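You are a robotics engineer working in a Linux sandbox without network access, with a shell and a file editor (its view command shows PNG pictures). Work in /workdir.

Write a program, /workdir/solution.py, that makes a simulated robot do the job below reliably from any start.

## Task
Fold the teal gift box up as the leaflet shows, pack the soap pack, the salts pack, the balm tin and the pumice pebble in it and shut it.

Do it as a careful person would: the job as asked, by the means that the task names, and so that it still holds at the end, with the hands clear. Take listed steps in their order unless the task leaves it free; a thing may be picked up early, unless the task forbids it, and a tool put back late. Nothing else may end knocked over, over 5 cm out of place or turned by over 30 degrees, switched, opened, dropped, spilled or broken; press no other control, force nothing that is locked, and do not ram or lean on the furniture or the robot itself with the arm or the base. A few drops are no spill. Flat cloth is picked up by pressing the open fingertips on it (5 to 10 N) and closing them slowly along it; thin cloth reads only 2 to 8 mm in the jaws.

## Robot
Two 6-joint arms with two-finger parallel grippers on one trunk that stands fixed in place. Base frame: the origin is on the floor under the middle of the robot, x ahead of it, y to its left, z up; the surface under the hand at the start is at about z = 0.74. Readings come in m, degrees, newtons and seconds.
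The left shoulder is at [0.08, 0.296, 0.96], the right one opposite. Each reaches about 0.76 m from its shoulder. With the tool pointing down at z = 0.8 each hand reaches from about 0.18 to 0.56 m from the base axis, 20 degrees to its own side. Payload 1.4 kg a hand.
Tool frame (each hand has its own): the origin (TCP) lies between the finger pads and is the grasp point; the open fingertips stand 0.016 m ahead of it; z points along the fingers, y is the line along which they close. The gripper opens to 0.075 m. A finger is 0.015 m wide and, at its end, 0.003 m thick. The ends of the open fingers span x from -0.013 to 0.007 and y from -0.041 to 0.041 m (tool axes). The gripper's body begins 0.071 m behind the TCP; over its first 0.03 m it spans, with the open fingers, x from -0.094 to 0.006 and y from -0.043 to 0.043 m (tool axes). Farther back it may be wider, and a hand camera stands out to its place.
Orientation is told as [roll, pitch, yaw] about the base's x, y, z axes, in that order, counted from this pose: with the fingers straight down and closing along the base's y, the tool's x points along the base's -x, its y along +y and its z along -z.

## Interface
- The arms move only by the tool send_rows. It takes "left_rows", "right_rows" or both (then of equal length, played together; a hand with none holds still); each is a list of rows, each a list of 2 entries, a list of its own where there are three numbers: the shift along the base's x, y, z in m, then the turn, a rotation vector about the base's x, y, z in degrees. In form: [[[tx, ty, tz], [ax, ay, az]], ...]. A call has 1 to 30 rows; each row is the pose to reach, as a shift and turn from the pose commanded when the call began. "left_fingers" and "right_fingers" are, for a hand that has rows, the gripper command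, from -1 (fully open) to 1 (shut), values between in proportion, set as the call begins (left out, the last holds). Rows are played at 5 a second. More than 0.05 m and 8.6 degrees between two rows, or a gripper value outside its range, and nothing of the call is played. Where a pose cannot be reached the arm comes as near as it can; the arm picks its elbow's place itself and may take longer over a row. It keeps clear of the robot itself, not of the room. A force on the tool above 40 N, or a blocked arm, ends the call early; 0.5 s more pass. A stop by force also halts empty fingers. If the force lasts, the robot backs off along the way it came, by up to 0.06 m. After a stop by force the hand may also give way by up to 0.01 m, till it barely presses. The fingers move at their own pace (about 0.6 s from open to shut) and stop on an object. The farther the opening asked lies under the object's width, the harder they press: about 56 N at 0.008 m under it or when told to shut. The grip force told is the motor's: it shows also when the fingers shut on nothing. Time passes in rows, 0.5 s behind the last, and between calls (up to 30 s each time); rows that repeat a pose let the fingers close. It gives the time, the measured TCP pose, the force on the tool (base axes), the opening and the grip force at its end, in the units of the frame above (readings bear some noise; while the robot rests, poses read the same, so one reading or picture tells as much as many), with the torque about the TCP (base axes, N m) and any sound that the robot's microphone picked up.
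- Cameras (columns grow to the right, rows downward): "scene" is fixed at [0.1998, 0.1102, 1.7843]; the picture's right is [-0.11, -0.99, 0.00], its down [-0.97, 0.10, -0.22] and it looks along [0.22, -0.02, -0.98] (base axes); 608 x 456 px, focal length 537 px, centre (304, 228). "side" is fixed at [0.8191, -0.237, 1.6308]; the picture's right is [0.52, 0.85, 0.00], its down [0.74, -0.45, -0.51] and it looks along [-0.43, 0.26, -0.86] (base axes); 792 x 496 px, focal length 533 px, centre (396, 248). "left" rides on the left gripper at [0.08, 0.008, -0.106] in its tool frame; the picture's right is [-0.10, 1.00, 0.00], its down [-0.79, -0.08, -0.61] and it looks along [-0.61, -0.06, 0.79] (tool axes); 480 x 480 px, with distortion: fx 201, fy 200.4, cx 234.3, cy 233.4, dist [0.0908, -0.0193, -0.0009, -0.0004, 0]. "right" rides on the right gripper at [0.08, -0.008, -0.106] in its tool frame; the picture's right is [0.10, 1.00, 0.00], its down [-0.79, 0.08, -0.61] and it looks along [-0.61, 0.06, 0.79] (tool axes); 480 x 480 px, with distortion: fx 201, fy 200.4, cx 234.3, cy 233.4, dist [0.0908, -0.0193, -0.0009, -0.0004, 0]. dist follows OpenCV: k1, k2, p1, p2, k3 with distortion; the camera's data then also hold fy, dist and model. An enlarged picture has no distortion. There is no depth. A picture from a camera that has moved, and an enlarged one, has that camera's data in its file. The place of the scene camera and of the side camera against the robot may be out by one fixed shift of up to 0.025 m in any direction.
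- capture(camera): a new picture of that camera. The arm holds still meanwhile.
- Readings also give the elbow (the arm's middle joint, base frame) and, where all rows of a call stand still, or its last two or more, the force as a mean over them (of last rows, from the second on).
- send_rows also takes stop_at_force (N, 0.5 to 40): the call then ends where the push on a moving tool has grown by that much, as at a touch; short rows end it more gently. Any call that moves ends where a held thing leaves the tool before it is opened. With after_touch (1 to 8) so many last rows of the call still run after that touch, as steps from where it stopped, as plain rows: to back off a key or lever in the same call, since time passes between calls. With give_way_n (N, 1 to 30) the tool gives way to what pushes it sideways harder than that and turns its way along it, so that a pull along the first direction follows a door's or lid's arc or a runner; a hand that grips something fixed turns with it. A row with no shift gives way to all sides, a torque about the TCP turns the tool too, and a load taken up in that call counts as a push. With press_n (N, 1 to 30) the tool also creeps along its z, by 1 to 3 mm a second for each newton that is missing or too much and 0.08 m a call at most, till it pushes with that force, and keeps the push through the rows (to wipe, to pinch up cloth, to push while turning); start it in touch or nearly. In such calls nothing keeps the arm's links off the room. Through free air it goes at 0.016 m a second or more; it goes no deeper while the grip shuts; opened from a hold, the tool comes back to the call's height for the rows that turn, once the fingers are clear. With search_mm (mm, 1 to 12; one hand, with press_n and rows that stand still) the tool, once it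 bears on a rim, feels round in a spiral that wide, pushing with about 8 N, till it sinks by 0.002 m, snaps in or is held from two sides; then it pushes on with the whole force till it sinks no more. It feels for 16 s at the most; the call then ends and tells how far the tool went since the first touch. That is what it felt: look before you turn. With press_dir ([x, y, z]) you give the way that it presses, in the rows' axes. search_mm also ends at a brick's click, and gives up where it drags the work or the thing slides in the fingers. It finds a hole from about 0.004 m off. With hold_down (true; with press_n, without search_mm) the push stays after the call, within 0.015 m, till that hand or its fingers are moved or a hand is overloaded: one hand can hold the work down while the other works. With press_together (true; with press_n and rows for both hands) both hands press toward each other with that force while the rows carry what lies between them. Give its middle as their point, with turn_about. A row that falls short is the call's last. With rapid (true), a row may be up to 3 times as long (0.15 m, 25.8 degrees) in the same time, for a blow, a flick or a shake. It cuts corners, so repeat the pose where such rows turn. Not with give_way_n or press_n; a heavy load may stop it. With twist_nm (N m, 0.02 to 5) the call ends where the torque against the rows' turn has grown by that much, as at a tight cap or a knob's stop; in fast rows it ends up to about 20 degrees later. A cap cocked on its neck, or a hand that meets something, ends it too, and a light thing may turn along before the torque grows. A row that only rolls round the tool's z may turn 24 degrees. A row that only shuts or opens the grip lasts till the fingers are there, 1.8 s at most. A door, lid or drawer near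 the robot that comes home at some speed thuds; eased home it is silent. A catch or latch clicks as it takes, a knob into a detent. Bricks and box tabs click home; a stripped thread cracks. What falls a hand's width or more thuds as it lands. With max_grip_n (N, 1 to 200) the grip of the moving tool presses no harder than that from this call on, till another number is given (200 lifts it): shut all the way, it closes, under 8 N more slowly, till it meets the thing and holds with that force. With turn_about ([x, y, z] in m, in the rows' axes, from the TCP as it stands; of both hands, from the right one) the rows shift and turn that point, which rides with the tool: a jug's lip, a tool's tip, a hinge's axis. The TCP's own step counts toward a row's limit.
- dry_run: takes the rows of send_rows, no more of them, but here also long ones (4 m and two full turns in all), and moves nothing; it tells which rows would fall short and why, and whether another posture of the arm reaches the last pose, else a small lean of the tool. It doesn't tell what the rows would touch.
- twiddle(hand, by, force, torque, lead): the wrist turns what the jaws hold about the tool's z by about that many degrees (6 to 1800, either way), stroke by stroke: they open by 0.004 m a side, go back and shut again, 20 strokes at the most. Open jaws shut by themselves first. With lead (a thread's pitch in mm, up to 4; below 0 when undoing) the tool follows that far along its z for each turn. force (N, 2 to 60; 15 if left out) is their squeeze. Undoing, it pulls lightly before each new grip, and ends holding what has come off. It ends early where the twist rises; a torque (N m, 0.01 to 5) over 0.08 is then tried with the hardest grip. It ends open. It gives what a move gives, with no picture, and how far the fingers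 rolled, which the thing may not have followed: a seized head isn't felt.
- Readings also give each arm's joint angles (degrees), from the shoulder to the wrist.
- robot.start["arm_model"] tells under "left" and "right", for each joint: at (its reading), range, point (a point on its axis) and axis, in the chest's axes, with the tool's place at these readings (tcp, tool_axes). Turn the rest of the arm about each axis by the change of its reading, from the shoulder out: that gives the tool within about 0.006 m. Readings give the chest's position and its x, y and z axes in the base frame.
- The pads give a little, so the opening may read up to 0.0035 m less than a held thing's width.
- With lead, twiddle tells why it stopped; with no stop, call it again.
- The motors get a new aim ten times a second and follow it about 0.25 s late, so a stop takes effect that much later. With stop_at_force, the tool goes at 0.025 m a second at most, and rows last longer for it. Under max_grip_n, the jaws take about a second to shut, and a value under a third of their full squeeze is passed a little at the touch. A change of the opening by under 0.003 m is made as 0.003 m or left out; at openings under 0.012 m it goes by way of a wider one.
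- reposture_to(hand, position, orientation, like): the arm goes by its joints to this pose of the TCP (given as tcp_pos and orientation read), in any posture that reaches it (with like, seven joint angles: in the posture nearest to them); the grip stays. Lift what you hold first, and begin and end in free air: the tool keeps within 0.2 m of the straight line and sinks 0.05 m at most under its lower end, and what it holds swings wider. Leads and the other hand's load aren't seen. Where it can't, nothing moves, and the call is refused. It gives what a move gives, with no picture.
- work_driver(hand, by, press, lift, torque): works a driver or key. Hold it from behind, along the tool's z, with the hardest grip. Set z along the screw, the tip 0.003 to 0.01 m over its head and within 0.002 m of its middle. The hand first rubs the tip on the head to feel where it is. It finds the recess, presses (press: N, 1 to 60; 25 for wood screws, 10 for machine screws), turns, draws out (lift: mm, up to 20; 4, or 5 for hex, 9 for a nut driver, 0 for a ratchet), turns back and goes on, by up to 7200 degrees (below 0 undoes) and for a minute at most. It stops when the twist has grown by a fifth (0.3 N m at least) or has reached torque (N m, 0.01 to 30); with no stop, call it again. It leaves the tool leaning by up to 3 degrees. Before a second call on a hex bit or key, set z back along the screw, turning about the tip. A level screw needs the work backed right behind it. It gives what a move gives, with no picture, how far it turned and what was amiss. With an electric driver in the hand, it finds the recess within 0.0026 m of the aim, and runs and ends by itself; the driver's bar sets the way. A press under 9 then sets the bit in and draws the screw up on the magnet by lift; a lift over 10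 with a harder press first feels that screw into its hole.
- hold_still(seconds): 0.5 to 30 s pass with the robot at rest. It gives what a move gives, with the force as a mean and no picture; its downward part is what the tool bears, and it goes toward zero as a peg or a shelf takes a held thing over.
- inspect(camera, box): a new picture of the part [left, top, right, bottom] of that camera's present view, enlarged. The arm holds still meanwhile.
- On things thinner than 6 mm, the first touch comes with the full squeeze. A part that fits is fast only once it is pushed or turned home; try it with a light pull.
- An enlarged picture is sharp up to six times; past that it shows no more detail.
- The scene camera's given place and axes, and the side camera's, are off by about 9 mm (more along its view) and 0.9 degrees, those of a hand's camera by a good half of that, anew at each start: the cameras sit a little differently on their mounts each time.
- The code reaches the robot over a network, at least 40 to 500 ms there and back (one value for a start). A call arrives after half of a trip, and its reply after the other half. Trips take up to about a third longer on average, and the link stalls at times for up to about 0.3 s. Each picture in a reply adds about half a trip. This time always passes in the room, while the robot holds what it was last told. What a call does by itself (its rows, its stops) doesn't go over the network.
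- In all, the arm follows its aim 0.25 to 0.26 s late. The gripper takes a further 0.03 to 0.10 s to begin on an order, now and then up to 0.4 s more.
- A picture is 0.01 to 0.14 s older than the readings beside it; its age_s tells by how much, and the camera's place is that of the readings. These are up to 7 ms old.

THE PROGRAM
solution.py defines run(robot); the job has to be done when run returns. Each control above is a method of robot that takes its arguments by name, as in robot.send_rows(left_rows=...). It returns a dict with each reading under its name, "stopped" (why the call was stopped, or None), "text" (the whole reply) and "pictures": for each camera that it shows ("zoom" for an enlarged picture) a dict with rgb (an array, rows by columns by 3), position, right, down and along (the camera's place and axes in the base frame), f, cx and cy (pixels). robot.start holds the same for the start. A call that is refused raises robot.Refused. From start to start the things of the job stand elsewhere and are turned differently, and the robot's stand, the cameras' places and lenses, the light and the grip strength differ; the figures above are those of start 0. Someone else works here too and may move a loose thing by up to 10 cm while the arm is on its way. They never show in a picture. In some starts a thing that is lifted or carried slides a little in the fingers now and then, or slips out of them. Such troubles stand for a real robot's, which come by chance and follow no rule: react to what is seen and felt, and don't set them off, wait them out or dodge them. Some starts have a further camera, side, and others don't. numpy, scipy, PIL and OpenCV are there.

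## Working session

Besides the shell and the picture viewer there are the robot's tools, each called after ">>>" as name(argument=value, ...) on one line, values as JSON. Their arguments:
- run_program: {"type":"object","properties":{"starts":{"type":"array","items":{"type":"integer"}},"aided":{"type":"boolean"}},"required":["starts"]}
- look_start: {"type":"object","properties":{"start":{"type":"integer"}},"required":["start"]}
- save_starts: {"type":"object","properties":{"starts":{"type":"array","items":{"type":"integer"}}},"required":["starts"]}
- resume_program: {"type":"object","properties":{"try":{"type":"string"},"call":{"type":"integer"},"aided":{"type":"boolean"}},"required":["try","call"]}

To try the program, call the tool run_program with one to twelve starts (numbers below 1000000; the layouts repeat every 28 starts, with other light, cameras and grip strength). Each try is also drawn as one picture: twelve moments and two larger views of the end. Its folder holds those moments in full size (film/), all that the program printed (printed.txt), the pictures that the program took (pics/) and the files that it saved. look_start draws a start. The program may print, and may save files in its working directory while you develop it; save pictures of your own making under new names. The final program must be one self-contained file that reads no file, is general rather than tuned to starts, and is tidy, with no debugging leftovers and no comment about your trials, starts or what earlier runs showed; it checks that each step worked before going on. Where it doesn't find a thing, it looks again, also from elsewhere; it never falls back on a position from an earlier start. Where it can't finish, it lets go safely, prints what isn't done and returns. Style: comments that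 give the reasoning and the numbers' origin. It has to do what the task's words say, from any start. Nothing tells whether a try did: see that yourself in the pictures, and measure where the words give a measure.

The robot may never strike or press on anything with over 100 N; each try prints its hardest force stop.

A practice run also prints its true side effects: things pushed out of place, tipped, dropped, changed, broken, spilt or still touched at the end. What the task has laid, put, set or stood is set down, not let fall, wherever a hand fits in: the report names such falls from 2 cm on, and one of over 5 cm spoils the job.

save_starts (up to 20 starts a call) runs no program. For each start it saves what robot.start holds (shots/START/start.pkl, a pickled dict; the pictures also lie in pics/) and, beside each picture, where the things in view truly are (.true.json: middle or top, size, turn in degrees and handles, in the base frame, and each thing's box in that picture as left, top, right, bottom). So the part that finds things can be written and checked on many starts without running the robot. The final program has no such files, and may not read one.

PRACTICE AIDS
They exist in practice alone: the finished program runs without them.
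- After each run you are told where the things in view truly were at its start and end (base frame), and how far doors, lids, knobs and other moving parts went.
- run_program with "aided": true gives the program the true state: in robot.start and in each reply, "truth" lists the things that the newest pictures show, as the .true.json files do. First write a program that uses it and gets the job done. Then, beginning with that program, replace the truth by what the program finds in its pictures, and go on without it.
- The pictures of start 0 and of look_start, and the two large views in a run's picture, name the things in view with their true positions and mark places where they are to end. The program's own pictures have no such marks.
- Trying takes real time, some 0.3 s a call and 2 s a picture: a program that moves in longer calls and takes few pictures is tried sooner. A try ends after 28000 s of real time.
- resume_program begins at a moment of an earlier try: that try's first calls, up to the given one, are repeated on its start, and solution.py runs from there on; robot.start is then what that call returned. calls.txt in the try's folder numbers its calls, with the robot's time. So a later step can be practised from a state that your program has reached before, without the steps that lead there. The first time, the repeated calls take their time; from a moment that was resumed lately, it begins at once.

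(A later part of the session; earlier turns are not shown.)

```bash
cd /workdir && ls && wc -l src/*.py dev/*.py
```

```text
__pycache__
b.sh
b1.sh
dev
geo.py
last.sh
mont.py
o.sh
pics
runs
shots
solution.py
src
start0
summ.py
  280 src/p1.py
  414 src/p2.py
  233 src/p3.py
   11 dev/a1.py
    7 dev/a2.py
   16 dev/a3.py
   32 dev/a4.py
   19 dev/a5.py
   11 dev/a6.py
   11 dev/a7.py
   20 dev/a8.py
   23 dev/a9.py
   22 dev/body.py
   24 dev/c1.py
   24 dev/c2.py
   61 dev/dbg.py
   23 dev/e1.py
   16 dev/e2.py
   20 dev/e3.py
   33 dev/e4.py
   27 dev/e5.py
   22 dev/e6.py
   17 dev/e7.py
   11 dev/e8.py
    5 dev/e9.py
   35 dev/flat.py
   35 dev/kin.py
   60 dev/lib0.py
  101 dev/lib1.py
   31 dev/lib2.py
   22 dev/main.py
    5 dev/o.py
   11 dev/off.py
   27 dev/v1.py
   18 dev/v2.py
 1727 total
```

```bash
cd /workdir && cat src/p1.py
```

```text
"""Fold the teal gift box, pack the four things in it and shut it.

Units are mm, degrees and newtons (torques in N m); they are changed only where the robot is spoken to.
The box frame lies on the table under the middle of the box's floor: X points to the side that is farther
from the robot, Y to the front wall, Z up.
"""
import itertools
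from collections import namedtuple

import cv2
import numpy as np
from scipy.optimize import least_squares
from scipy.spatial.transform import Rotation

TABLE = 740.0
CARD = 3.0  # thickness of the blank
OPEN = 75.0  # widest opening of the jaws
TIP = np.array([0, 0, 16.0])  # poses here are those of the fingertips, which stand this far ahead of the TCP
EX, EY, EZ = np.eye(3)
DOWN = np.diag([-1.0, 1, -1])  # tool axes at roll = pitch = yaw = 0


class GiveUp(Exception):
    """The job can't be carried on."""


# ---------------------------------------------------------------------------------------------- geometry

def vec(*values):
    return np.array(values, float)


def sin(angle):
    return np.sin(np.radians(angle))


def cos(angle):
    return np.cos(np.radians(angle))


def atan2(y, x):
    return np.degrees(np.arctan2(y, x))


def norm(v):
    return np.linalg.norm(v, axis=-1)


def unit(v):
    return v / (norm(v)[..., None] + 1e-12)


def cross(a, b):
    return a[..., [1, 2, 0]] * b[..., [2, 0, 1]] - a[..., [2, 0, 1]] * b[..., [1, 2, 0]]


def heading(angle):
    return vec(cos(angle), sin(angle), 0)


def turn(rotvec):
    return cv2.Rodrigues(np.radians(rotvec))[0]


def turn_of(matrix):
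    return Rotation.from_matrix(matrix).as_rotvec(degrees=True)


def tool_axes(z, x):
    """Orientation with the fingers along z and the camera's side towards x."""
    z = unit(z)
    x = unit(x - z * (z @ x))
    return np.column_stack([x, cross(z, x), z])


# A waypoint: fingertips, tool axes, force and torque to exert, and speed as a part of the longest row.
Pose = namedtuple("Pose", "p R load pace", defaults=(np.zeros(6), 0.7))


# -------------------------------------------------------------------------------------------------- arms

def ball_row(a, b, radii, count):
    return np.column_stack([np.linspace(a, b, count), np.linspace(*np.broadcast_to(radii, 2), count)])


def gap(a, b):
    """Least distance between two sets of balls (rows of x, y, z, radius)."""
    return (norm(a[:, None, :3] - b[None, :, :3]) - a[:, None, 3] - b[None, :, 3]).min()


# The hand as balls in tool axes, measured in pictures of it: motor, camera stalk, camera and slide rail.
PALM = np.vstack([ball_row([-44, 0, -190], [-44, 0, -115], 33, 4), ball_row([-20, 0, -140], [65, 0, -135], 8, 6),
                  [[86, 0, -133, 25]]] + [ball_row([x, -34, -92], [x, 34, -92], 13, 4) for x in (-6, -44, -82)])
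# A finger is a triangular plate with a flat pad at y = 0; its edge on the camera's side is straight.
FINGER = np.vstack([ball_row([2, 1, -3], [1, 4, -26], (3, 5), 5), ball_row([-4, 1, -3], [-19, 4, -26], (3, 5), 5),
                    ball_row([-1, 6, -34], [-8, 15, -70], (7, 15), 4),
                    ball_row([-22, 6, -34], [-42, 15, -70], (7, 15), 4), [[-75, 15, -77, 13]]])


def hand_balls(pose, width):
    finger = FINGER + [0, width / 2, 0, 0]
    balls = np.vstack([PALM, finger, finger * [1, -1, 1, 1]])
    balls[:, :3] = balls[:, :3] @ pose.R.T + pose.p
    return balls


class Arm:
    """Kinematics and state of one arm. Joints: swing, shoulder, elbow, wrist pitch, wrist lean, roll."""

    # Sizes and ranges from robot.start["arm_model"]. The elbow is kept from stretching fully, where the
    # robot's own solver could flip it.
    UPPER, FORE, LINK, CRANK = 264.0, 252.3, 74.0, 13.76
    WRIST = vec(-44, 0, -182.3)
    LOW, HIGH = vec(-145, -87, 20, -87, -80, -117), vec(145, 117, 174, 87, 80, 117)
    # The joints act as springs (N m per radian) and stick within a band of their aim (degrees).
    STIFFNESS = vec(80, 80, 80, 10, 10, 10)
    STICKING = vec(0.42, 1.5, 0.8, 1.0, 0.85, 0.8)
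    DROOP = vec(0, 0.2, 0.1, 0, 0, 0)

    def __init__(self, name, reply):
        self.name = name
        self.side = 1 if name == "left" else -1
        self.base = vec(*reply["chest position"]) * 1000 + vec(60, 300 * self.side, 0)
        self.offset = np.zeros(6)  # true joint angles less the read ones; kept up by the hand camera
        self.read(reply)
        self.restart()

    def read(self, reply):
        axes = Rotation.from_euler("xyz", reply[self.name + "_orientation"], degrees=True).as_matrix() @ DOWN
        self.joints = self.solve(Pose(vec(*reply[self.name + "_tcp_pos"]) * 1000 + axes @ TIP, axes))
        self.width = reply[self.name + "_gripper_width"] * 1000

    def restart(self):
        """Take the measured pose as the commanded one, as the robot does after a stop."""
        self.command = self.aim = self.joints
        self.sense = np.zeros(6)
        self.load = np.zeros(6)

    @property
    def pose(self):
        return self.chain(self.joints + self.offset)[0]

    @property
    def goal(self):
        return self.chain(self.aim + self.offset)[0]._replace(load=self.load)

    def chain(self, q):
        """The tool's pose, and each joint's axis with a point on it."""
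        out, across = heading(q[0]), heading(q[0] + 90)
        points = [self.base, self.base + 20 * out]
        for length, pitch in ((self.UPPER, q[1]), (self.FORE, q[1] + q[2] - self.CRANK), (self.LINK, q[1:4].sum())):
            along = out * sin(pitch) + EZ * cos(pitch)
            points.append(points[-1] + length * along)
        x = cross(across, along)
        z = along * cos(q[4]) + across * sin(q[4])
        axes = tool_axes(z, x * cos(q[5]) + cross(z, x) * sin(q[5]))
        pose = Pose(points[-1] - axes @ self.WRIST, axes)
        return pose, np.array([EZ, across, across, across, -x, z]), np.array(points + points[-1:])

    def solve(self, pose):
        """Joint angles for a pose; out of reach, the elbow's angle falls below its range."""
        wrist = pose.p + pose.R @ self.WRIST - self.base
        swing = atan2(wrist[1], wrist[0])
        out, z = heading(swing), pose.R[:, 2]
        pitch = atan2(z @ out, z[2]) % 360
        u = vec(wrist @ out - 20, wrist[2]) - self.LINK * vec(sin(pitch), cos(pitch))
        c = (u @ u - self.UPPER ** 2 - self.FORE ** 2) / (2 * self.UPPER * self.FORE)
        bend = np.degrees(np.arccos(np.clip(c, -1, cos(4))))
        shoulder = atan2(*u) - atan2(self.FORE * sin(bend), self.UPPER + self.FORE * cos(bend))
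        x = out * cos(pitch) - EZ * sin(pitch)
        return vec(swing, shoulder, bend + self.CRANK, pitch - shoulder - bend - self.CRANK,
                   np.degrees(np.arcsin(z @ heading(swing + 90))), atan2(cross(x, pose.R[:, 0]) @ z, x @ pose.R[:, 0]))

    def slack(self, q):
        return min((q - self.LOW).min(), (self.HIGH - q).min())

    def balls(self, q, width):
        """Upper arm (the first five), forearm, wrist and hand."""
        pose, axes, points = self.chain(q)
        fore, back = turn(axes[1] * self.CRANK) @ unit(points[3] - points[2]), axes[4]
        return np.vstack([ball_row(points[1], points[2], 42, 5), ball_row(points[3] - 245 * fore, points[3], 37, 7),
                          ball_row(points[3] + 30 * back, points[4] + 40 * back, 32, 3),
                          [[*(points[4] + 70 * back), 38]], hand_balls(pose, width)])

    def present_balls(self):
        return self.balls(self.joints + self.offset, self.width)

    def clearance(self, q, width, obstacles=None):
        """Room left to the crossbar that carries the arms, and to some balls."""
        balls = self.balls(q, width)
        outside = np.maximum(np.abs(balls[5:, :3] - [0, 0, 868]) - [140, 420, 25], 0)
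        room = (norm(outside) - balls[5:, 3]).min()
        return room if obstacles is None else min(room, gap(balls, obstacles))

    def comfort(self, poses, width=OPEN, obstacles=None):
        """Degrees of joint travel or mm of room, whichever is less, to spare over some poses."""
        qs = [self.solve(pose) for pose in poses]
        spare = min(self.slack(q - self.offset) for q in qs)
        return spare if spare < 0 else min(spare, *(self.clearance(q, width, obstacles) - 8 for q in qs))

    def order(self, q, load):
        """The joint command that brings the true joints to q and makes the tool exert the load there."""
        aim = q - self.offset
        self.sense = np.clip(self.sense + (aim - self.aim) / 0.2, -1, 1)  # friction turns over within 0.4 degrees
        self.aim, self.load = aim, load
        pose, axes, points = self.chain(q)
        torque = cross(axes, pose.p - points) @ load[:3] / 1000 + axes @ load[3:]
        wound = np.degrees(torque / self.STIFFNESS)
        return np.clip(aim + self.STICKING * self.sense - self.DROOP + wound, self.LOW - [0, 0, 3, 0, 0, 0], self.HIGH)


class Motion:
    """Turns waypoints into rows."""

    ROW_MM, ROW_DEGREES = 46.0, 8.2  # a little under the limits of send_rows
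    ROW_NEWTONS = 10.0

    def __init__(self, robot):
        self.robot = robot
        self.left, self.right = self.arms = [Arm(name, robot.start) for name in ("left", "right")]
        self.told = ""

    def other(self, arm):
        return self.right if arm is self.left else self.left

    def rows_between(self, a, b):
        return max(norm(b.p - a.p) / self.ROW_MM, norm(turn_of(b.R @ a.R.T)) / self.ROW_DEGREES,
                   norm(b.load - a.load) / self.ROW_NEWTONS)

    def move(self, paths, **options):
        """Straight lines through each arm's waypoints, the arms in step. False if the call was cut short."""
        last = {arm: arm.goal for arm in paths}
        tracks = {arm: [] for arm in paths}
        for i in range(max(map(len, paths.values()))):
            goals = {arm: path[min(i, len(path) - 1)] for arm, path in paths.items()}
            count = int(max(self.rows_between(last[arm], b) / b.pace for arm, b in goals.items())) + 1
            for arm, b in goals.items():
                a = last[arm]
                swing = turn_of(b.R @ a.R.T)
                for part in np.arange(1, count + 1) / count:
                    q = arm.solve(Pose(a.p + (b.p - a.p) * part, turn(swing * part) @ a.R))
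                    tracks[arm].append((q, a.load + (b.load - a.load) * part))
            last = goals
        return self.play(tracks, **options)

    def play(self, tracks, width=None, squeeze=200, wait=0):
        """Run through lists of (true joint angles, load). The jaws start for the width as the call begins."""
        commands = {arm: [arm.command] for arm in tracks}
        for i in range(max(map(len, tracks.values())) + wait):
            orders = {arm: arm.order(*track[min(i, len(track) - 1)]) for arm, track in tracks.items()}
            count = 1 + int(max(self.rows_between(arm.chain(commands[arm][-1])[0], arm.chain(q)[0])
                                for arm, q in orders.items()))
            for arm, q in orders.items():
                commands[arm] += list(np.linspace(commands[arm][-1], q, count + 1)[1:])
        self.told = ""
        for first in range(1, max(map(len, commands.values())), 30):
            call = {}
            for arm, qs in commands.items():
                a = arm.chain(arm.command)[0]
                poses = [arm.chain(q)[0] for q in qs[first:first + 30]]
                call[arm.name + "_rows"] = [[((b.p - a.p - (b.R - a.R) @ TIP) / 1000).tolist(),
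                                             turn_of(b.R @ a.R.T).tolist()] for b in poses]
                if width is not None and first == 1:
                    call[arm.name + "_fingers"] = float(np.clip(1 - 2 * width / OPEN, -1, 1))
                    call["max_grip_n"] = squeeze
            reply = self.robot.send_rows(**call)
            self.told += reply["text"]
            cut = False
            for arm in self.arms:
                arm.read(reply)
                if arm in tracks:
                    arm.command = commands[arm][first:first + 30][-1]
                    if reply["stopped"] or arm.name + " hand out of reach" in reply["text"]:
                        arm.restart()
                        cut = True
            if cut:
                return False
        return True
```

```bash
cd /workdir && cat src/p2.py
```

```text
# --------------------------------------------------------------------------------------------- the blank

class Panel:
    """A stiff piece of the blank: its outline when flat, and the crease by which it hangs on its parent."""

    def __init__(self, parent, crease, out, outline):
        self.parent = parent
        self.crease, self.out = vec(*crease, CARD / 2), vec(*out, 0)
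        self.axis = cross(self.out, EZ)  # folding up turns about this
        corners = np.array([vec(*corner, CARD / 2) for corner in outline])
        if cross(corners, np.roll(corners, -1, 0))[:, 2].sum() < 0:
            corners = corners[::-1]
        sides = np.roll(corners, -1, 0) - corners
        self.corners, self.normals = corners, unit(cross(sides, EZ))
        self.length = ((corners - self.crease) @ self.out).max()
        # Points every 7 mm along the outline, with the way out of the panel at each.
        counts = (norm(sides) / 7).astype(int) + 1
        self.ring = np.vstack([a + d * (np.arange(n)[:, None] / n) for a, d, n in zip(corners, sides, counts)])
        self.edge = (self.ring + np.roll(self.ring, -1, 0)) / 2
        self.edge_out = np.repeat(self.normals, counts, 0)

    def covers(self, points, margin=0.0):
        return (points @ self.normals.T - (self.corners * self.normals).sum(1)).max(-1) < margin


def make_panels():
    """The blank's pattern, measured in enlarged pictures. Parents come before their children."""
    def strip(y0, x0, y1, x1):
        return [(-x0, y0), (x0, y0), (x1, y1), (-x1, y1)]

    panels = {"floor": Panel(None, (0, 0), (0, 1), strip(-91.5, 101.5, 91.5, 101.5))}
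    for name, parent, y0, x0, y1, x1 in (("front wall", "floor", 91.5, 103.5, 139.5, 103.5),
                                         ("wall top", "front wall", 139.5, 99, 146.5, 99),
                                         ("inner wall", "wall top", 146.5, 99, 191, 96),
                                         ("back wall", "floor", -91.5, 102, -139.5, 102),
                                         ("lid", "back wall", -139.5, 97, -312.6, 97),
                                         ("lid flap", "lid", -312.6, 91.3, -352.4, 79.6)):
        panels[name] = Panel(parent, (0, y0), (0, np.sign(y0)), strip(y0, x0, y1, x1))
    for end, s in (("far", 1), ("near", -1)):
        for name, parent, crease, out, outline in (
                ("side", "floor", (101.5, 0), (s, 0), [(101.5, -88.2), (149.5, -88.2), (149.5, 88.2), (101.5, 88.2)]),
                ("front ear", end + " side", (126, 88.2), (0, 1),
                 [(105, 88.2), (148, 88.2), (148, 128), (137.5, 146.8), (105, 146.8)]),
                ("back ear", end + " side", (126, -88.2), (0, -1),
                 [(105, -88.2), (148, -88.2), (148, -124), (137.5, -142.7), (105, -142.7)]),
                ("wing", "lid", (97, -240), (s, 0),
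                 [(97, -145.5), (108, -149), (124, -167), (136.3, -190), (136.3, -291), (97, -305.5)])):
            panels[f"{end} {name}"] = Panel(parent, (s * crease[0], crease[1]), out, [(s * x, y) for x, y in outline])
    for name, panel in panels.items():
        # Only cut edges show well: leave out the creases, and the stretches where the tabs stand out.
        keep = np.ones(len(panel.edge), bool)
        for other_name, other in panels.items():
            if other.parent == name or panel.parent == other_name:
                keep &= ~other.covers(panel.edge + panel.edge_out)
        keep &= (panel.edge[:, 1] < 190) | (np.abs(np.abs(panel.edge[:, 0]) - 56) > 19)
        panel.edge, panel.edge_out = panel.edge[keep], panel.edge_out[keep]
    return panels


PANELS = make_panels()
CREASES = list(PANELS)[1:]


def lineage(name):
    """The creases that move a panel."""
    return [] if name == "floor" else [name] + lineage(PANELS[name].parent)


class Box:
    """The box's place (x, y, yaw) and crease angles, as a view on a vector of numbers."""

    SIZE = 3 + len(CREASES)

    def __init__(self, numbers):
        self.numbers = numbers

    def __getitem__(self, crease):
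        return self.numbers[3 + CREASES.index(crease)]

    def __setitem__(self, crease, angle):
        self.numbers[3 + CREASES.index(crease)] = angle

    @property
    def origin(self):
        return vec(*self.numbers[:2], TABLE)

    @property
    def axes(self):
        return turn(EZ * self.numbers[2])

    def to_base(self, points):
        return points @ self.axes.T + self.origin

    def from_base(self, points):
        return (points - self.origin) @ self.axes

    def pose(self, p, axes, force=np.zeros(3), at=None, torque=np.zeros(3), pace=0.7):
        """A waypoint given in the box frame; the force acts at the point `at`, else between the fingertips."""
        torque = torque if at is None else torque + cross(at - p, force) / 1000
        return Pose(self.to_base(p), self.axes @ axes, np.r_[self.axes @ force, self.axes @ torque], pace)

    def frames(self):
        """For each panel, the turn and shift that take its flat pattern into the base frame."""
        frames = {"floor": (self.axes, self.origin)}
        for name in CREASES:
            panel = PANELS[name]
            axes, shift = frames[panel.parent]
            fold = turn(panel.axis * self[name])
            frames[name] = axes @ fold, shift + axes @ (panel.crease - fold @ panel.crease)
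        return frames

    def balls(self, names=PANELS):
        frames = self.frames()
        points = np.vstack([PANELS[name].ring[::2] @ frames[name][0].T + frames[name][1] for name in names])
        return np.column_stack([points, np.full(len(points), CARD)])

    def edges(self, eye, names=PANELS):
        """Points where a face that is seen from the eye ends in a cut edge: places, directions, ways out, panels."""
        frames = self.frames()
        parts = []
        for name in names:
            panel, (axes, shift) = PANELS[name], frames[name]
            points, out = panel.edge @ axes.T + shift, panel.edge_out @ axes.T
            points = points + np.sign((eye - points) @ axes[:, 2:]) * axes[:, 2] * CARD / 2
            parts.append((points, cross(out, axes[:, 2]), out, np.full(len(points), name, object)))
        points, along, out, owner = map(np.concatenate, zip(*parts))
        seen = np.ones(len(points), bool)
        for name, (axes, shift) in frames.items():
            a, b = (points - shift) @ axes, (eye - shift) @ axes
            part = (CARD / 2 - a[:, 2]) / (b[2] - a[:, 2] + 1e-9)
            hidden = (part > 0) & (part < 1) & PANELS[name].covers(a + (b - a) * part[:, None], 1.0)
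            seen &= ~hidden | (owner == name)
        return points[seen], along[seen], out[seen], owner[seen]


# ------------------------------------------------------------------------------------------------- sight

def sample(image, pixels):
    flat = pixels.reshape(-1, pixels.shape[-2], 2).astype(np.float32)
    values = cv2.remap(image, flat, None, cv2.INTER_LINEAR, borderMode=cv2.BORDER_REPLICATE)
    return values.reshape(pixels.shape[:-1] + image.shape[2:])


class View:
    """A picture with its camera's lens and pose."""

    def __init__(self, camera, picture):
        self.camera = camera
        self.rgb = picture["rgb"].astype(np.float32)
        self.focal = vec(picture["f"], picture.get("fy") or picture["f"])
        self.centre = vec(picture["cx"], picture["cy"]) - 0.5
        self.dist = np.zeros(5) if picture.get("dist") is None else picture["dist"]
        self.eye = self.told_eye = vec(*picture["position"]) * 1000
        self.axes = self.told_axes = turn(turn_of(np.column_stack([picture[k] for k in ("right", "down", "along")])))
        red, green, blue = np.moveaxis(self.rgb, -1, 0)
        self.teal = cv2.GaussianBlur((green + blue) / 2 - red, (0, 0), 0.7)
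        # Whatever the shade: +1 on the card, -1 on the wooden table, about 0 on black, grey and white.
        self.vote = np.clip(self.teal / (self.rgb.mean(-1) + 25) * 4, -1, 1)
        self.free = np.ones(self.teal.shape, np.uint8)  # pixels that no arm hides

    def project(self, points):
        local = (points - self.eye) @ self.axes
        xy = local[..., :2] / np.maximum(local[..., 2:], 1.0)
        x, y = xy[..., :1], xy[..., 1:]
        k1, k2, p1, p2 = self.dist[:4]
        r2 = np.minimum(x * x + y * y, 3.5)  # the lens model holds only a little beyond the picture's corners
        skew = np.clip(2 * (p1 * y + p2 * x), -0.1, 0.1)
        return (xy * (1 + k1 * r2 + k2 * r2 * r2 + skew) + r2 * vec(p2, p1)) * self.focal + self.centre

    def hide(self, balls):
        """Mark what lies behind some balls, with a margin for the roughness of that model."""
        self.free[:] = 1
        rays = unit(balls[:, :3] - self.eye)
        u = unit(cross(rays, self.axes[:, 1]))
        angles = np.arange(0, 360, 30)[:, None, None]
        rings = balls[:, :3] + (balls[:, 3:] * 1.2 + 3) * (u * cos(angles) + cross(rays, u) * sin(angles))
        ahead = ((rings - self.eye) @ self.axes[:, 2]).min(0) > 5
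        for ring in np.moveaxis(self.project(rings[:, ahead]), 1, 0):
            cv2.fillConvexPoly(self.free, ring.astype(np.int32), 0)

    def shows(self, pixels):
        inside = ((pixels > 5) & (pixels < vec(*self.free.shape[::-1]) - 6)).all(-1)
        return inside & (sample(self.free, pixels) > 0)

    def silhouette(self, box):
        mask = np.zeros(self.free.shape, np.uint8)
        for name, (axes, shift) in box.frames().items():
            pixels = self.project(PANELS[name].ring @ axes.T + shift)
            cv2.fillPoly(mask, [np.clip(pixels * 8, -1e5, 1e5).astype(np.int32)], 1, shift=3)
        return mask

    def edges(self, box, names=PANELS):
        """The cut edges in this picture: points, panels, pixels and the unit step across the edge."""
        points, along, out, owner = box.edges(self.eye, names)
        pixels = self.project(points)
        across = unit((self.project(points + along) - pixels)[:, ::-1] * [1, -1])
        across *= np.sign(((self.project(points + out) - pixels) * across).sum(1))[:, None]
        shown = self.shows(pixels) if len(points) else np.zeros(0, bool)
        return points[shown], owner[shown], pixels[shown], across[shown]

    def drops(self, pixels, across, reach, wide=False):
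        """How far along each step the teal ends, and how clearly (0 to 1). Wide: it must not begin again."""
        steps = np.arange(-reach - 4, reach + 4.1, 0.5)
        line = pixels[:, None] + across[:, None] * steps[:, None]
        teal, vote = sample(self.teal, line), sample(self.vote, line)
        fall = teal[:, 5:-9] - teal[:, 9:-5]
        before, here, after = fall[:, :-2], fall[:, 1:-1], fall[:, 2:]
        good = (here >= before) & (here > after) & (vote[:, 3:-13] > 0.6) & self.shows(line)[:, 8:-8]
        if wide:
            good &= vote[:, 16:] < 0.4
        clear = np.where(good, here / np.maximum(teal[:, 3:-13], 25), 0)
        rows = np.arange(len(pixels))
        best = rows, (np.minimum(clear, 0.6) * (1 - 0.5 * np.abs(steps[8:-8]) / reach)).argmax(1)
        peak = 0.25 * (before - after)[best] / np.minimum((before - 2 * here + after)[best], -1e-6)
        return steps[8:-8][best[1]] + np.clip(peak, -0.5, 0.5), np.clip(clear[best] / 0.5, 0, 1)


class Sight:
    """Keeps one estimate of the box, of the arms' joint offsets and of the cameras' errors (a Kalman filter).

    The blank lies on a table of known height and its pattern is known, so each picture of it also calibrates
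    the camera that took it, and with a hand camera the place of the fingertips against the card.
    """

    # After the box's numbers: per arm six joint offsets and the camera's turn; the scene camera's shift and turn.
    PARTS = {"left": slice(17, 26), "right": slice(26, 35), "scene": slice(35, 41)}
    APEX = vec(5.0, 39.8, 0.0)  # the fingertip's corner that stands out in the hand camera's picture

    def __init__(self, robot, arms):
        self.robot, self.arms = robot, {arm.name: arm for arm in arms}
        self.state = np.zeros(41)
        self.box = Box(self.state[:Box.SIZE])
        for arm in arms:
            arm.offset = self.state[self.PARTS[arm.name]][:6]
        hand = [1.0, 1.5, 1.5, 2.5, 2.5, 2.5, 0.4, 0.4, 0.4]
        self.cov = np.diag(vec(50, 50, 20, *[0.1] * len(CREASES), *hand, *hand, 12, 12, 15, 0.6, 0.6, 0.6) ** 2)
        self.mounts = {}
        for arm in arms:
            view, pose = View(arm.name, robot.start["pictures"][arm.name]), arm.pose
            self.mounts[arm.name] = (view.eye - pose.p) @ pose.R, pose.R.T @ view.axes
        self.scene = View("scene", robot.start["pictures"]["scene"])

    def take(self, camera, around=None):
        """A new picture; of the scene camera, enlarged to the given points if there are any."""
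        if around is None:
            view = View(camera, self.robot.capture(camera=camera)["pictures"][camera])
        else:
            self.place(self.scene)
            pixels, size = self.scene.project(around), self.scene.free.shape[::-1]
            corners = np.r_[np.clip(pixels.min(0) - 20, 0, vec(*size) - 40), np.clip(pixels.max(0) + 20, 40, size)]
            view = View(camera, self.robot.inspect(camera=camera, box=corners.astype(int).tolist())["pictures"]["zoom"])
        self.place(view)
        view.hide(np.vstack([arm.present_balls() for arm in self.arms.values()]))
        return view

    def place(self, view):
        """Put a view's camera where the estimate has it. Gives the (axis, point) of each number that turns it."""
        error = self.state[self.PARTS[view.camera]]
        if view.camera == "scene":
            view.eye, view.axes = view.told_eye + error[:3], turn(error[3:]) @ view.told_axes
            return [(axis, None) for axis in np.eye(3)] + [(axis, view.eye) for axis in np.eye(3)]
        arm, (eye, axes) = self.arms[view.camera], self.mounts[view.camera]
        pose, joint_axes, joint_points = arm.chain(arm.joints + arm.offset)
        tool = pose.R @ turn(error[6:])
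        view.eye, view.axes = pose.p + tool @ eye, tool @ axes
        return list(zip(joint_axes, joint_points)) + [(axis, pose.p) for axis in pose.R.T]

    def find_mount(self, view):
        """Find a hand camera's place on its hand from the two open fingertips, dark against table or card."""
        view.eye, view.axes = told, axes = self.mounts[view.camera]
        green = cv2.GaussianBlur(view.rgb[..., 1], (0, 0), 0.8)
        apexes = np.array([self.APEX, self.APEX * [1, -1, 1]])
        pixels = view.project(apexes)
        down = unit((pixels[0] - pixels[1])[::-1] * [-1, 1])
        # The tip's outline in pixels from its apex, outward and downward, traced in the pictures.
        outline = np.array([(-5.0, 12), (-4.5, 8.5), (-3.7, 5), (-2.5, 1.8), (-1, 0.2), (1, 0.2), (2.7, 2), (4.7, 5),
                            (7, 8.5), (9.5, 12)])
        normals = unit(np.gradient(outline, axis=0)[:, ::-1] * [1, -1])
        shifts = np.stack(np.meshgrid(*[np.arange(-28, 28.1, 0.33)] * 2), -1).reshape(-1, 1, 2)
        found = []
        for pixel, opposite in (pixels, pixels[::-1]):
            frame = np.array([unit(pixel - opposite), down])
            outside, inside = (sample(green, pixel + shifts + (outline + side * normals) @ frame) for side in (1, -1))
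            contrast = np.sqrt(np.maximum(outside - inside, 0)).mean(1) ** 2
            if contrast.max() < 20:
                return False
            found.append(pixel + shifts[contrast.argmax(), 0])

        def miss(eye):
            view.eye = eye
            return np.r_[(view.project(apexes) - found).ravel(), (eye - told) * 0.02]

        fit = least_squares(miss, told)
        if np.abs(fit.fun[:4]).max() > 2.5:
            return False
        self.mounts[view.camera] = fit.x, axes
        return True

    def loosen(self, shift, creases=(), by=0.0):
        """Allow for the box having slid by about so many mm, and for some creases having turned."""
        spread = np.zeros(len(self.state))
        spread[:3] = shift, shift, shift / 3
        for name in creases:
            spread[3 + CREASES.index(name)] = by
        self.cov += np.diag(spread ** 2)

    def slopes(self, view, points, owner, pixels, across):
        """How many pixels each edge point moves across its edge for one unit of each number of the estimate."""
        pull = np.stack([((view.project(points + step) - pixels) * across).sum(1) for step in np.eye(3)], 1)

        def slope(axis, point):
            return pull @ axis if point is None else np.radians((pull * cross(axis, points - point)).sum(1))

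        slopes = np.zeros((len(points), len(self.state)))
        slopes[:, :3] = np.column_stack([slope(EX, None), slope(EY, None), slope(EZ, self.box.origin)])
        frames = self.box.frames()
        for i, name in enumerate(CREASES):
            panel, (axes, shift) = PANELS[name], frames[name]
            carried = np.isin(owner, [other for other in PANELS if name in lineage(other)])
            slopes[:, 3 + i] = carried * slope(axes @ panel.axis, axes @ panel.crease + shift)
        slopes[:, self.PARTS[view.camera]] = -np.column_stack([slope(*screw) for screw in self.place(view)])
        return slopes, norm(pull)

    def fit(self, view, prior, reaches, names=PANELS):
        """Draw the model's edges onto the picture's. Gives the new covariance and the part of them that match."""
        known, cov, matched = np.linalg.inv(self.cov), self.cov, 0.0
        for reach in reaches:
            self.place(view)
            points, owner, pixels, across = view.edges(self.box, names)
            wide = reach > 6  # from far off, only the outer silhouette can be told from its neighbours
            if wide and len(points):
                outer = sample(view.silhouette(self.box), pixels + 6 * across) == 0
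                points, owner, pixels, across = points[outer], owner[outer], pixels[outer], across[outer]
            if len(points) < 12:
                matched = 0.0
                continue
            miss, clear = view.drops(pixels, across, reach, wide)
            slopes, scale = self.slopes(view, points, owner, pixels, across)
            # Neighbouring points err alike, so each counts as no better than 1 pixel and 1 mm.
            weight = (clear > 0.3) * clear / (1 + scale ** 2 + (reach / 6) ** 2)
            step = np.zeros(len(self.state))
            for tolerance in (reach, reach / 2, reach / 4, reach / 4):
                trust = weight / (1 + ((miss - slopes @ step) / tolerance) ** 2) ** 2
                cov = np.linalg.inv(known + slopes.T @ (slopes * trust[:, None]))
                step = cov @ (slopes.T @ (trust * miss) + known @ (prior - self.state))
            self.state += step
            matched = ((clear > 0.3) & (np.abs(miss - slopes @ step) < 1 + scale)).mean()
        self.place(view)
        return cov, matched

    def agreement(self, view, box, names):
        """How well some panels lie on the picture's cut edges, and the whole silhouette on its teal."""
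        points, _, pixels, across = view.edges(box, names)
        score = 0.0
        if len(points):
            miss, clear = view.drops(pixels, across, 3)
            score = (clear * (1 - (miss / 4) ** 2) - 0.35).sum()
        pixels_per_mm = view.focal[0] / norm(view.eye - box.to_base(PANELS[names[0]].crease))
        mask = view.silhouette(box) & view.free
        return score + cv2.mean(view.vote - 0.3, mask)[0] * cv2.countNonZero(mask) / (80 * pixels_per_mm ** 2)

    def update(self, view, slid=3.0, moved=()):
        """Take in a picture. `moved` lists, for creases that were worked on, {crease: angles to try}; creases
        in one dict are tried in all combinations. False, and nothing changed, if the model doesn't fit."""
        saved = self.state.copy(), self.cov.copy()
        worked = [name for group in moved for name in group]
        self.loosen(slid, [name for name in CREASES if abs(self.box[name]) > 4], 1.5)  # folded creases creep
        self.loosen(0, worked, 15)
        if view.camera != "scene":  # the arm's errors change with its posture
            joints = np.arange(6) + self.PARTS[view.camera].start
            self.cov[joints, joints] += 0.2 ** 2
        prior = self.state.copy()
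        self.fit(view, prior, (40, 28, 18, 10, 5), [name for name in PANELS if not set(lineage(name)) & set(worked)])
        for group in moved:
            names = [name for name in PANELS if set(lineage(name)) & set(group)]

            def score(angles):
                for name, angle in zip(group, angles):
                    self.box[name] = Box(prior)[name] = angle
                return self.agreement(view, self.box, names)

            score(max(itertools.product(*group.values()), key=score))
        self.cov, self.matched = self.fit(view, prior, (5, 4, 3))
        if self.matched < 0.5:
            self.state[:], self.cov = saved
        return self.matched >= 0.5

    def search(self, view, yaws):
        """Find the box anywhere in a whole scene picture, by sliding its silhouette over the teal."""
        votes = cv2.copyMakeBorder((view.vote - 0.3) * view.free, *[100] * 4, cv2.BORDER_CONSTANT)
        for trials in (yaws, np.arange(-6, 7, 2)):
            results = []
            for yaw in self.state[2] + trials:
                box = Box(np.r_[self.state[:2], yaw, self.state[3:Box.SIZE]])
                mask = view.silhouette(box)
                u, v, width, height = cv2.boundingRect(mask)
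                match = cv2.matchTemplate(votes, mask[v:v + height, u:u + width].astype(np.float32), cv2.TM_CCORR)
                _, score, _, corner = cv2.minMaxLoc(match)
                results.append((score, yaw, *(view.project(box.origin) + corner - (u + 100, v + 100))))
            _, yaw, *pixel = max(results)
            place = least_squares(lambda xy: view.project(vec(*xy, TABLE)) - pixel, self.state[:2]).x
            self.state[:3] = *place, (yaw + 180) % 360 - 180

    def table_edge(self, view):
        """The x of the table's near edge, which runs along y: where wood begins. None if it doesn't show."""
        xs, ys = np.arange(140.0, view.eye[0]), view.eye[1] + np.arange(-250.0, 250, 4)
        pixels = view.project(np.stack(np.broadcast_arrays(xs, ys[:, None], TABLE), -1))
        bare = view.shows(pixels) & (sample(cv2.dilate(view.silhouette(self.box), np.ones((9, 9))), pixels) == 0)
        wood = -sample(view.teal, pixels)
        bare = bare[:, 6:] & bare[:, :-6]
        rise = ((wood[:, 6:] - wood[:, :-6]) * bare).sum(0) / (bare.sum(0) + 10)
        return xs[3 + rise.argmax()] if rise.max() > 6 else None
```

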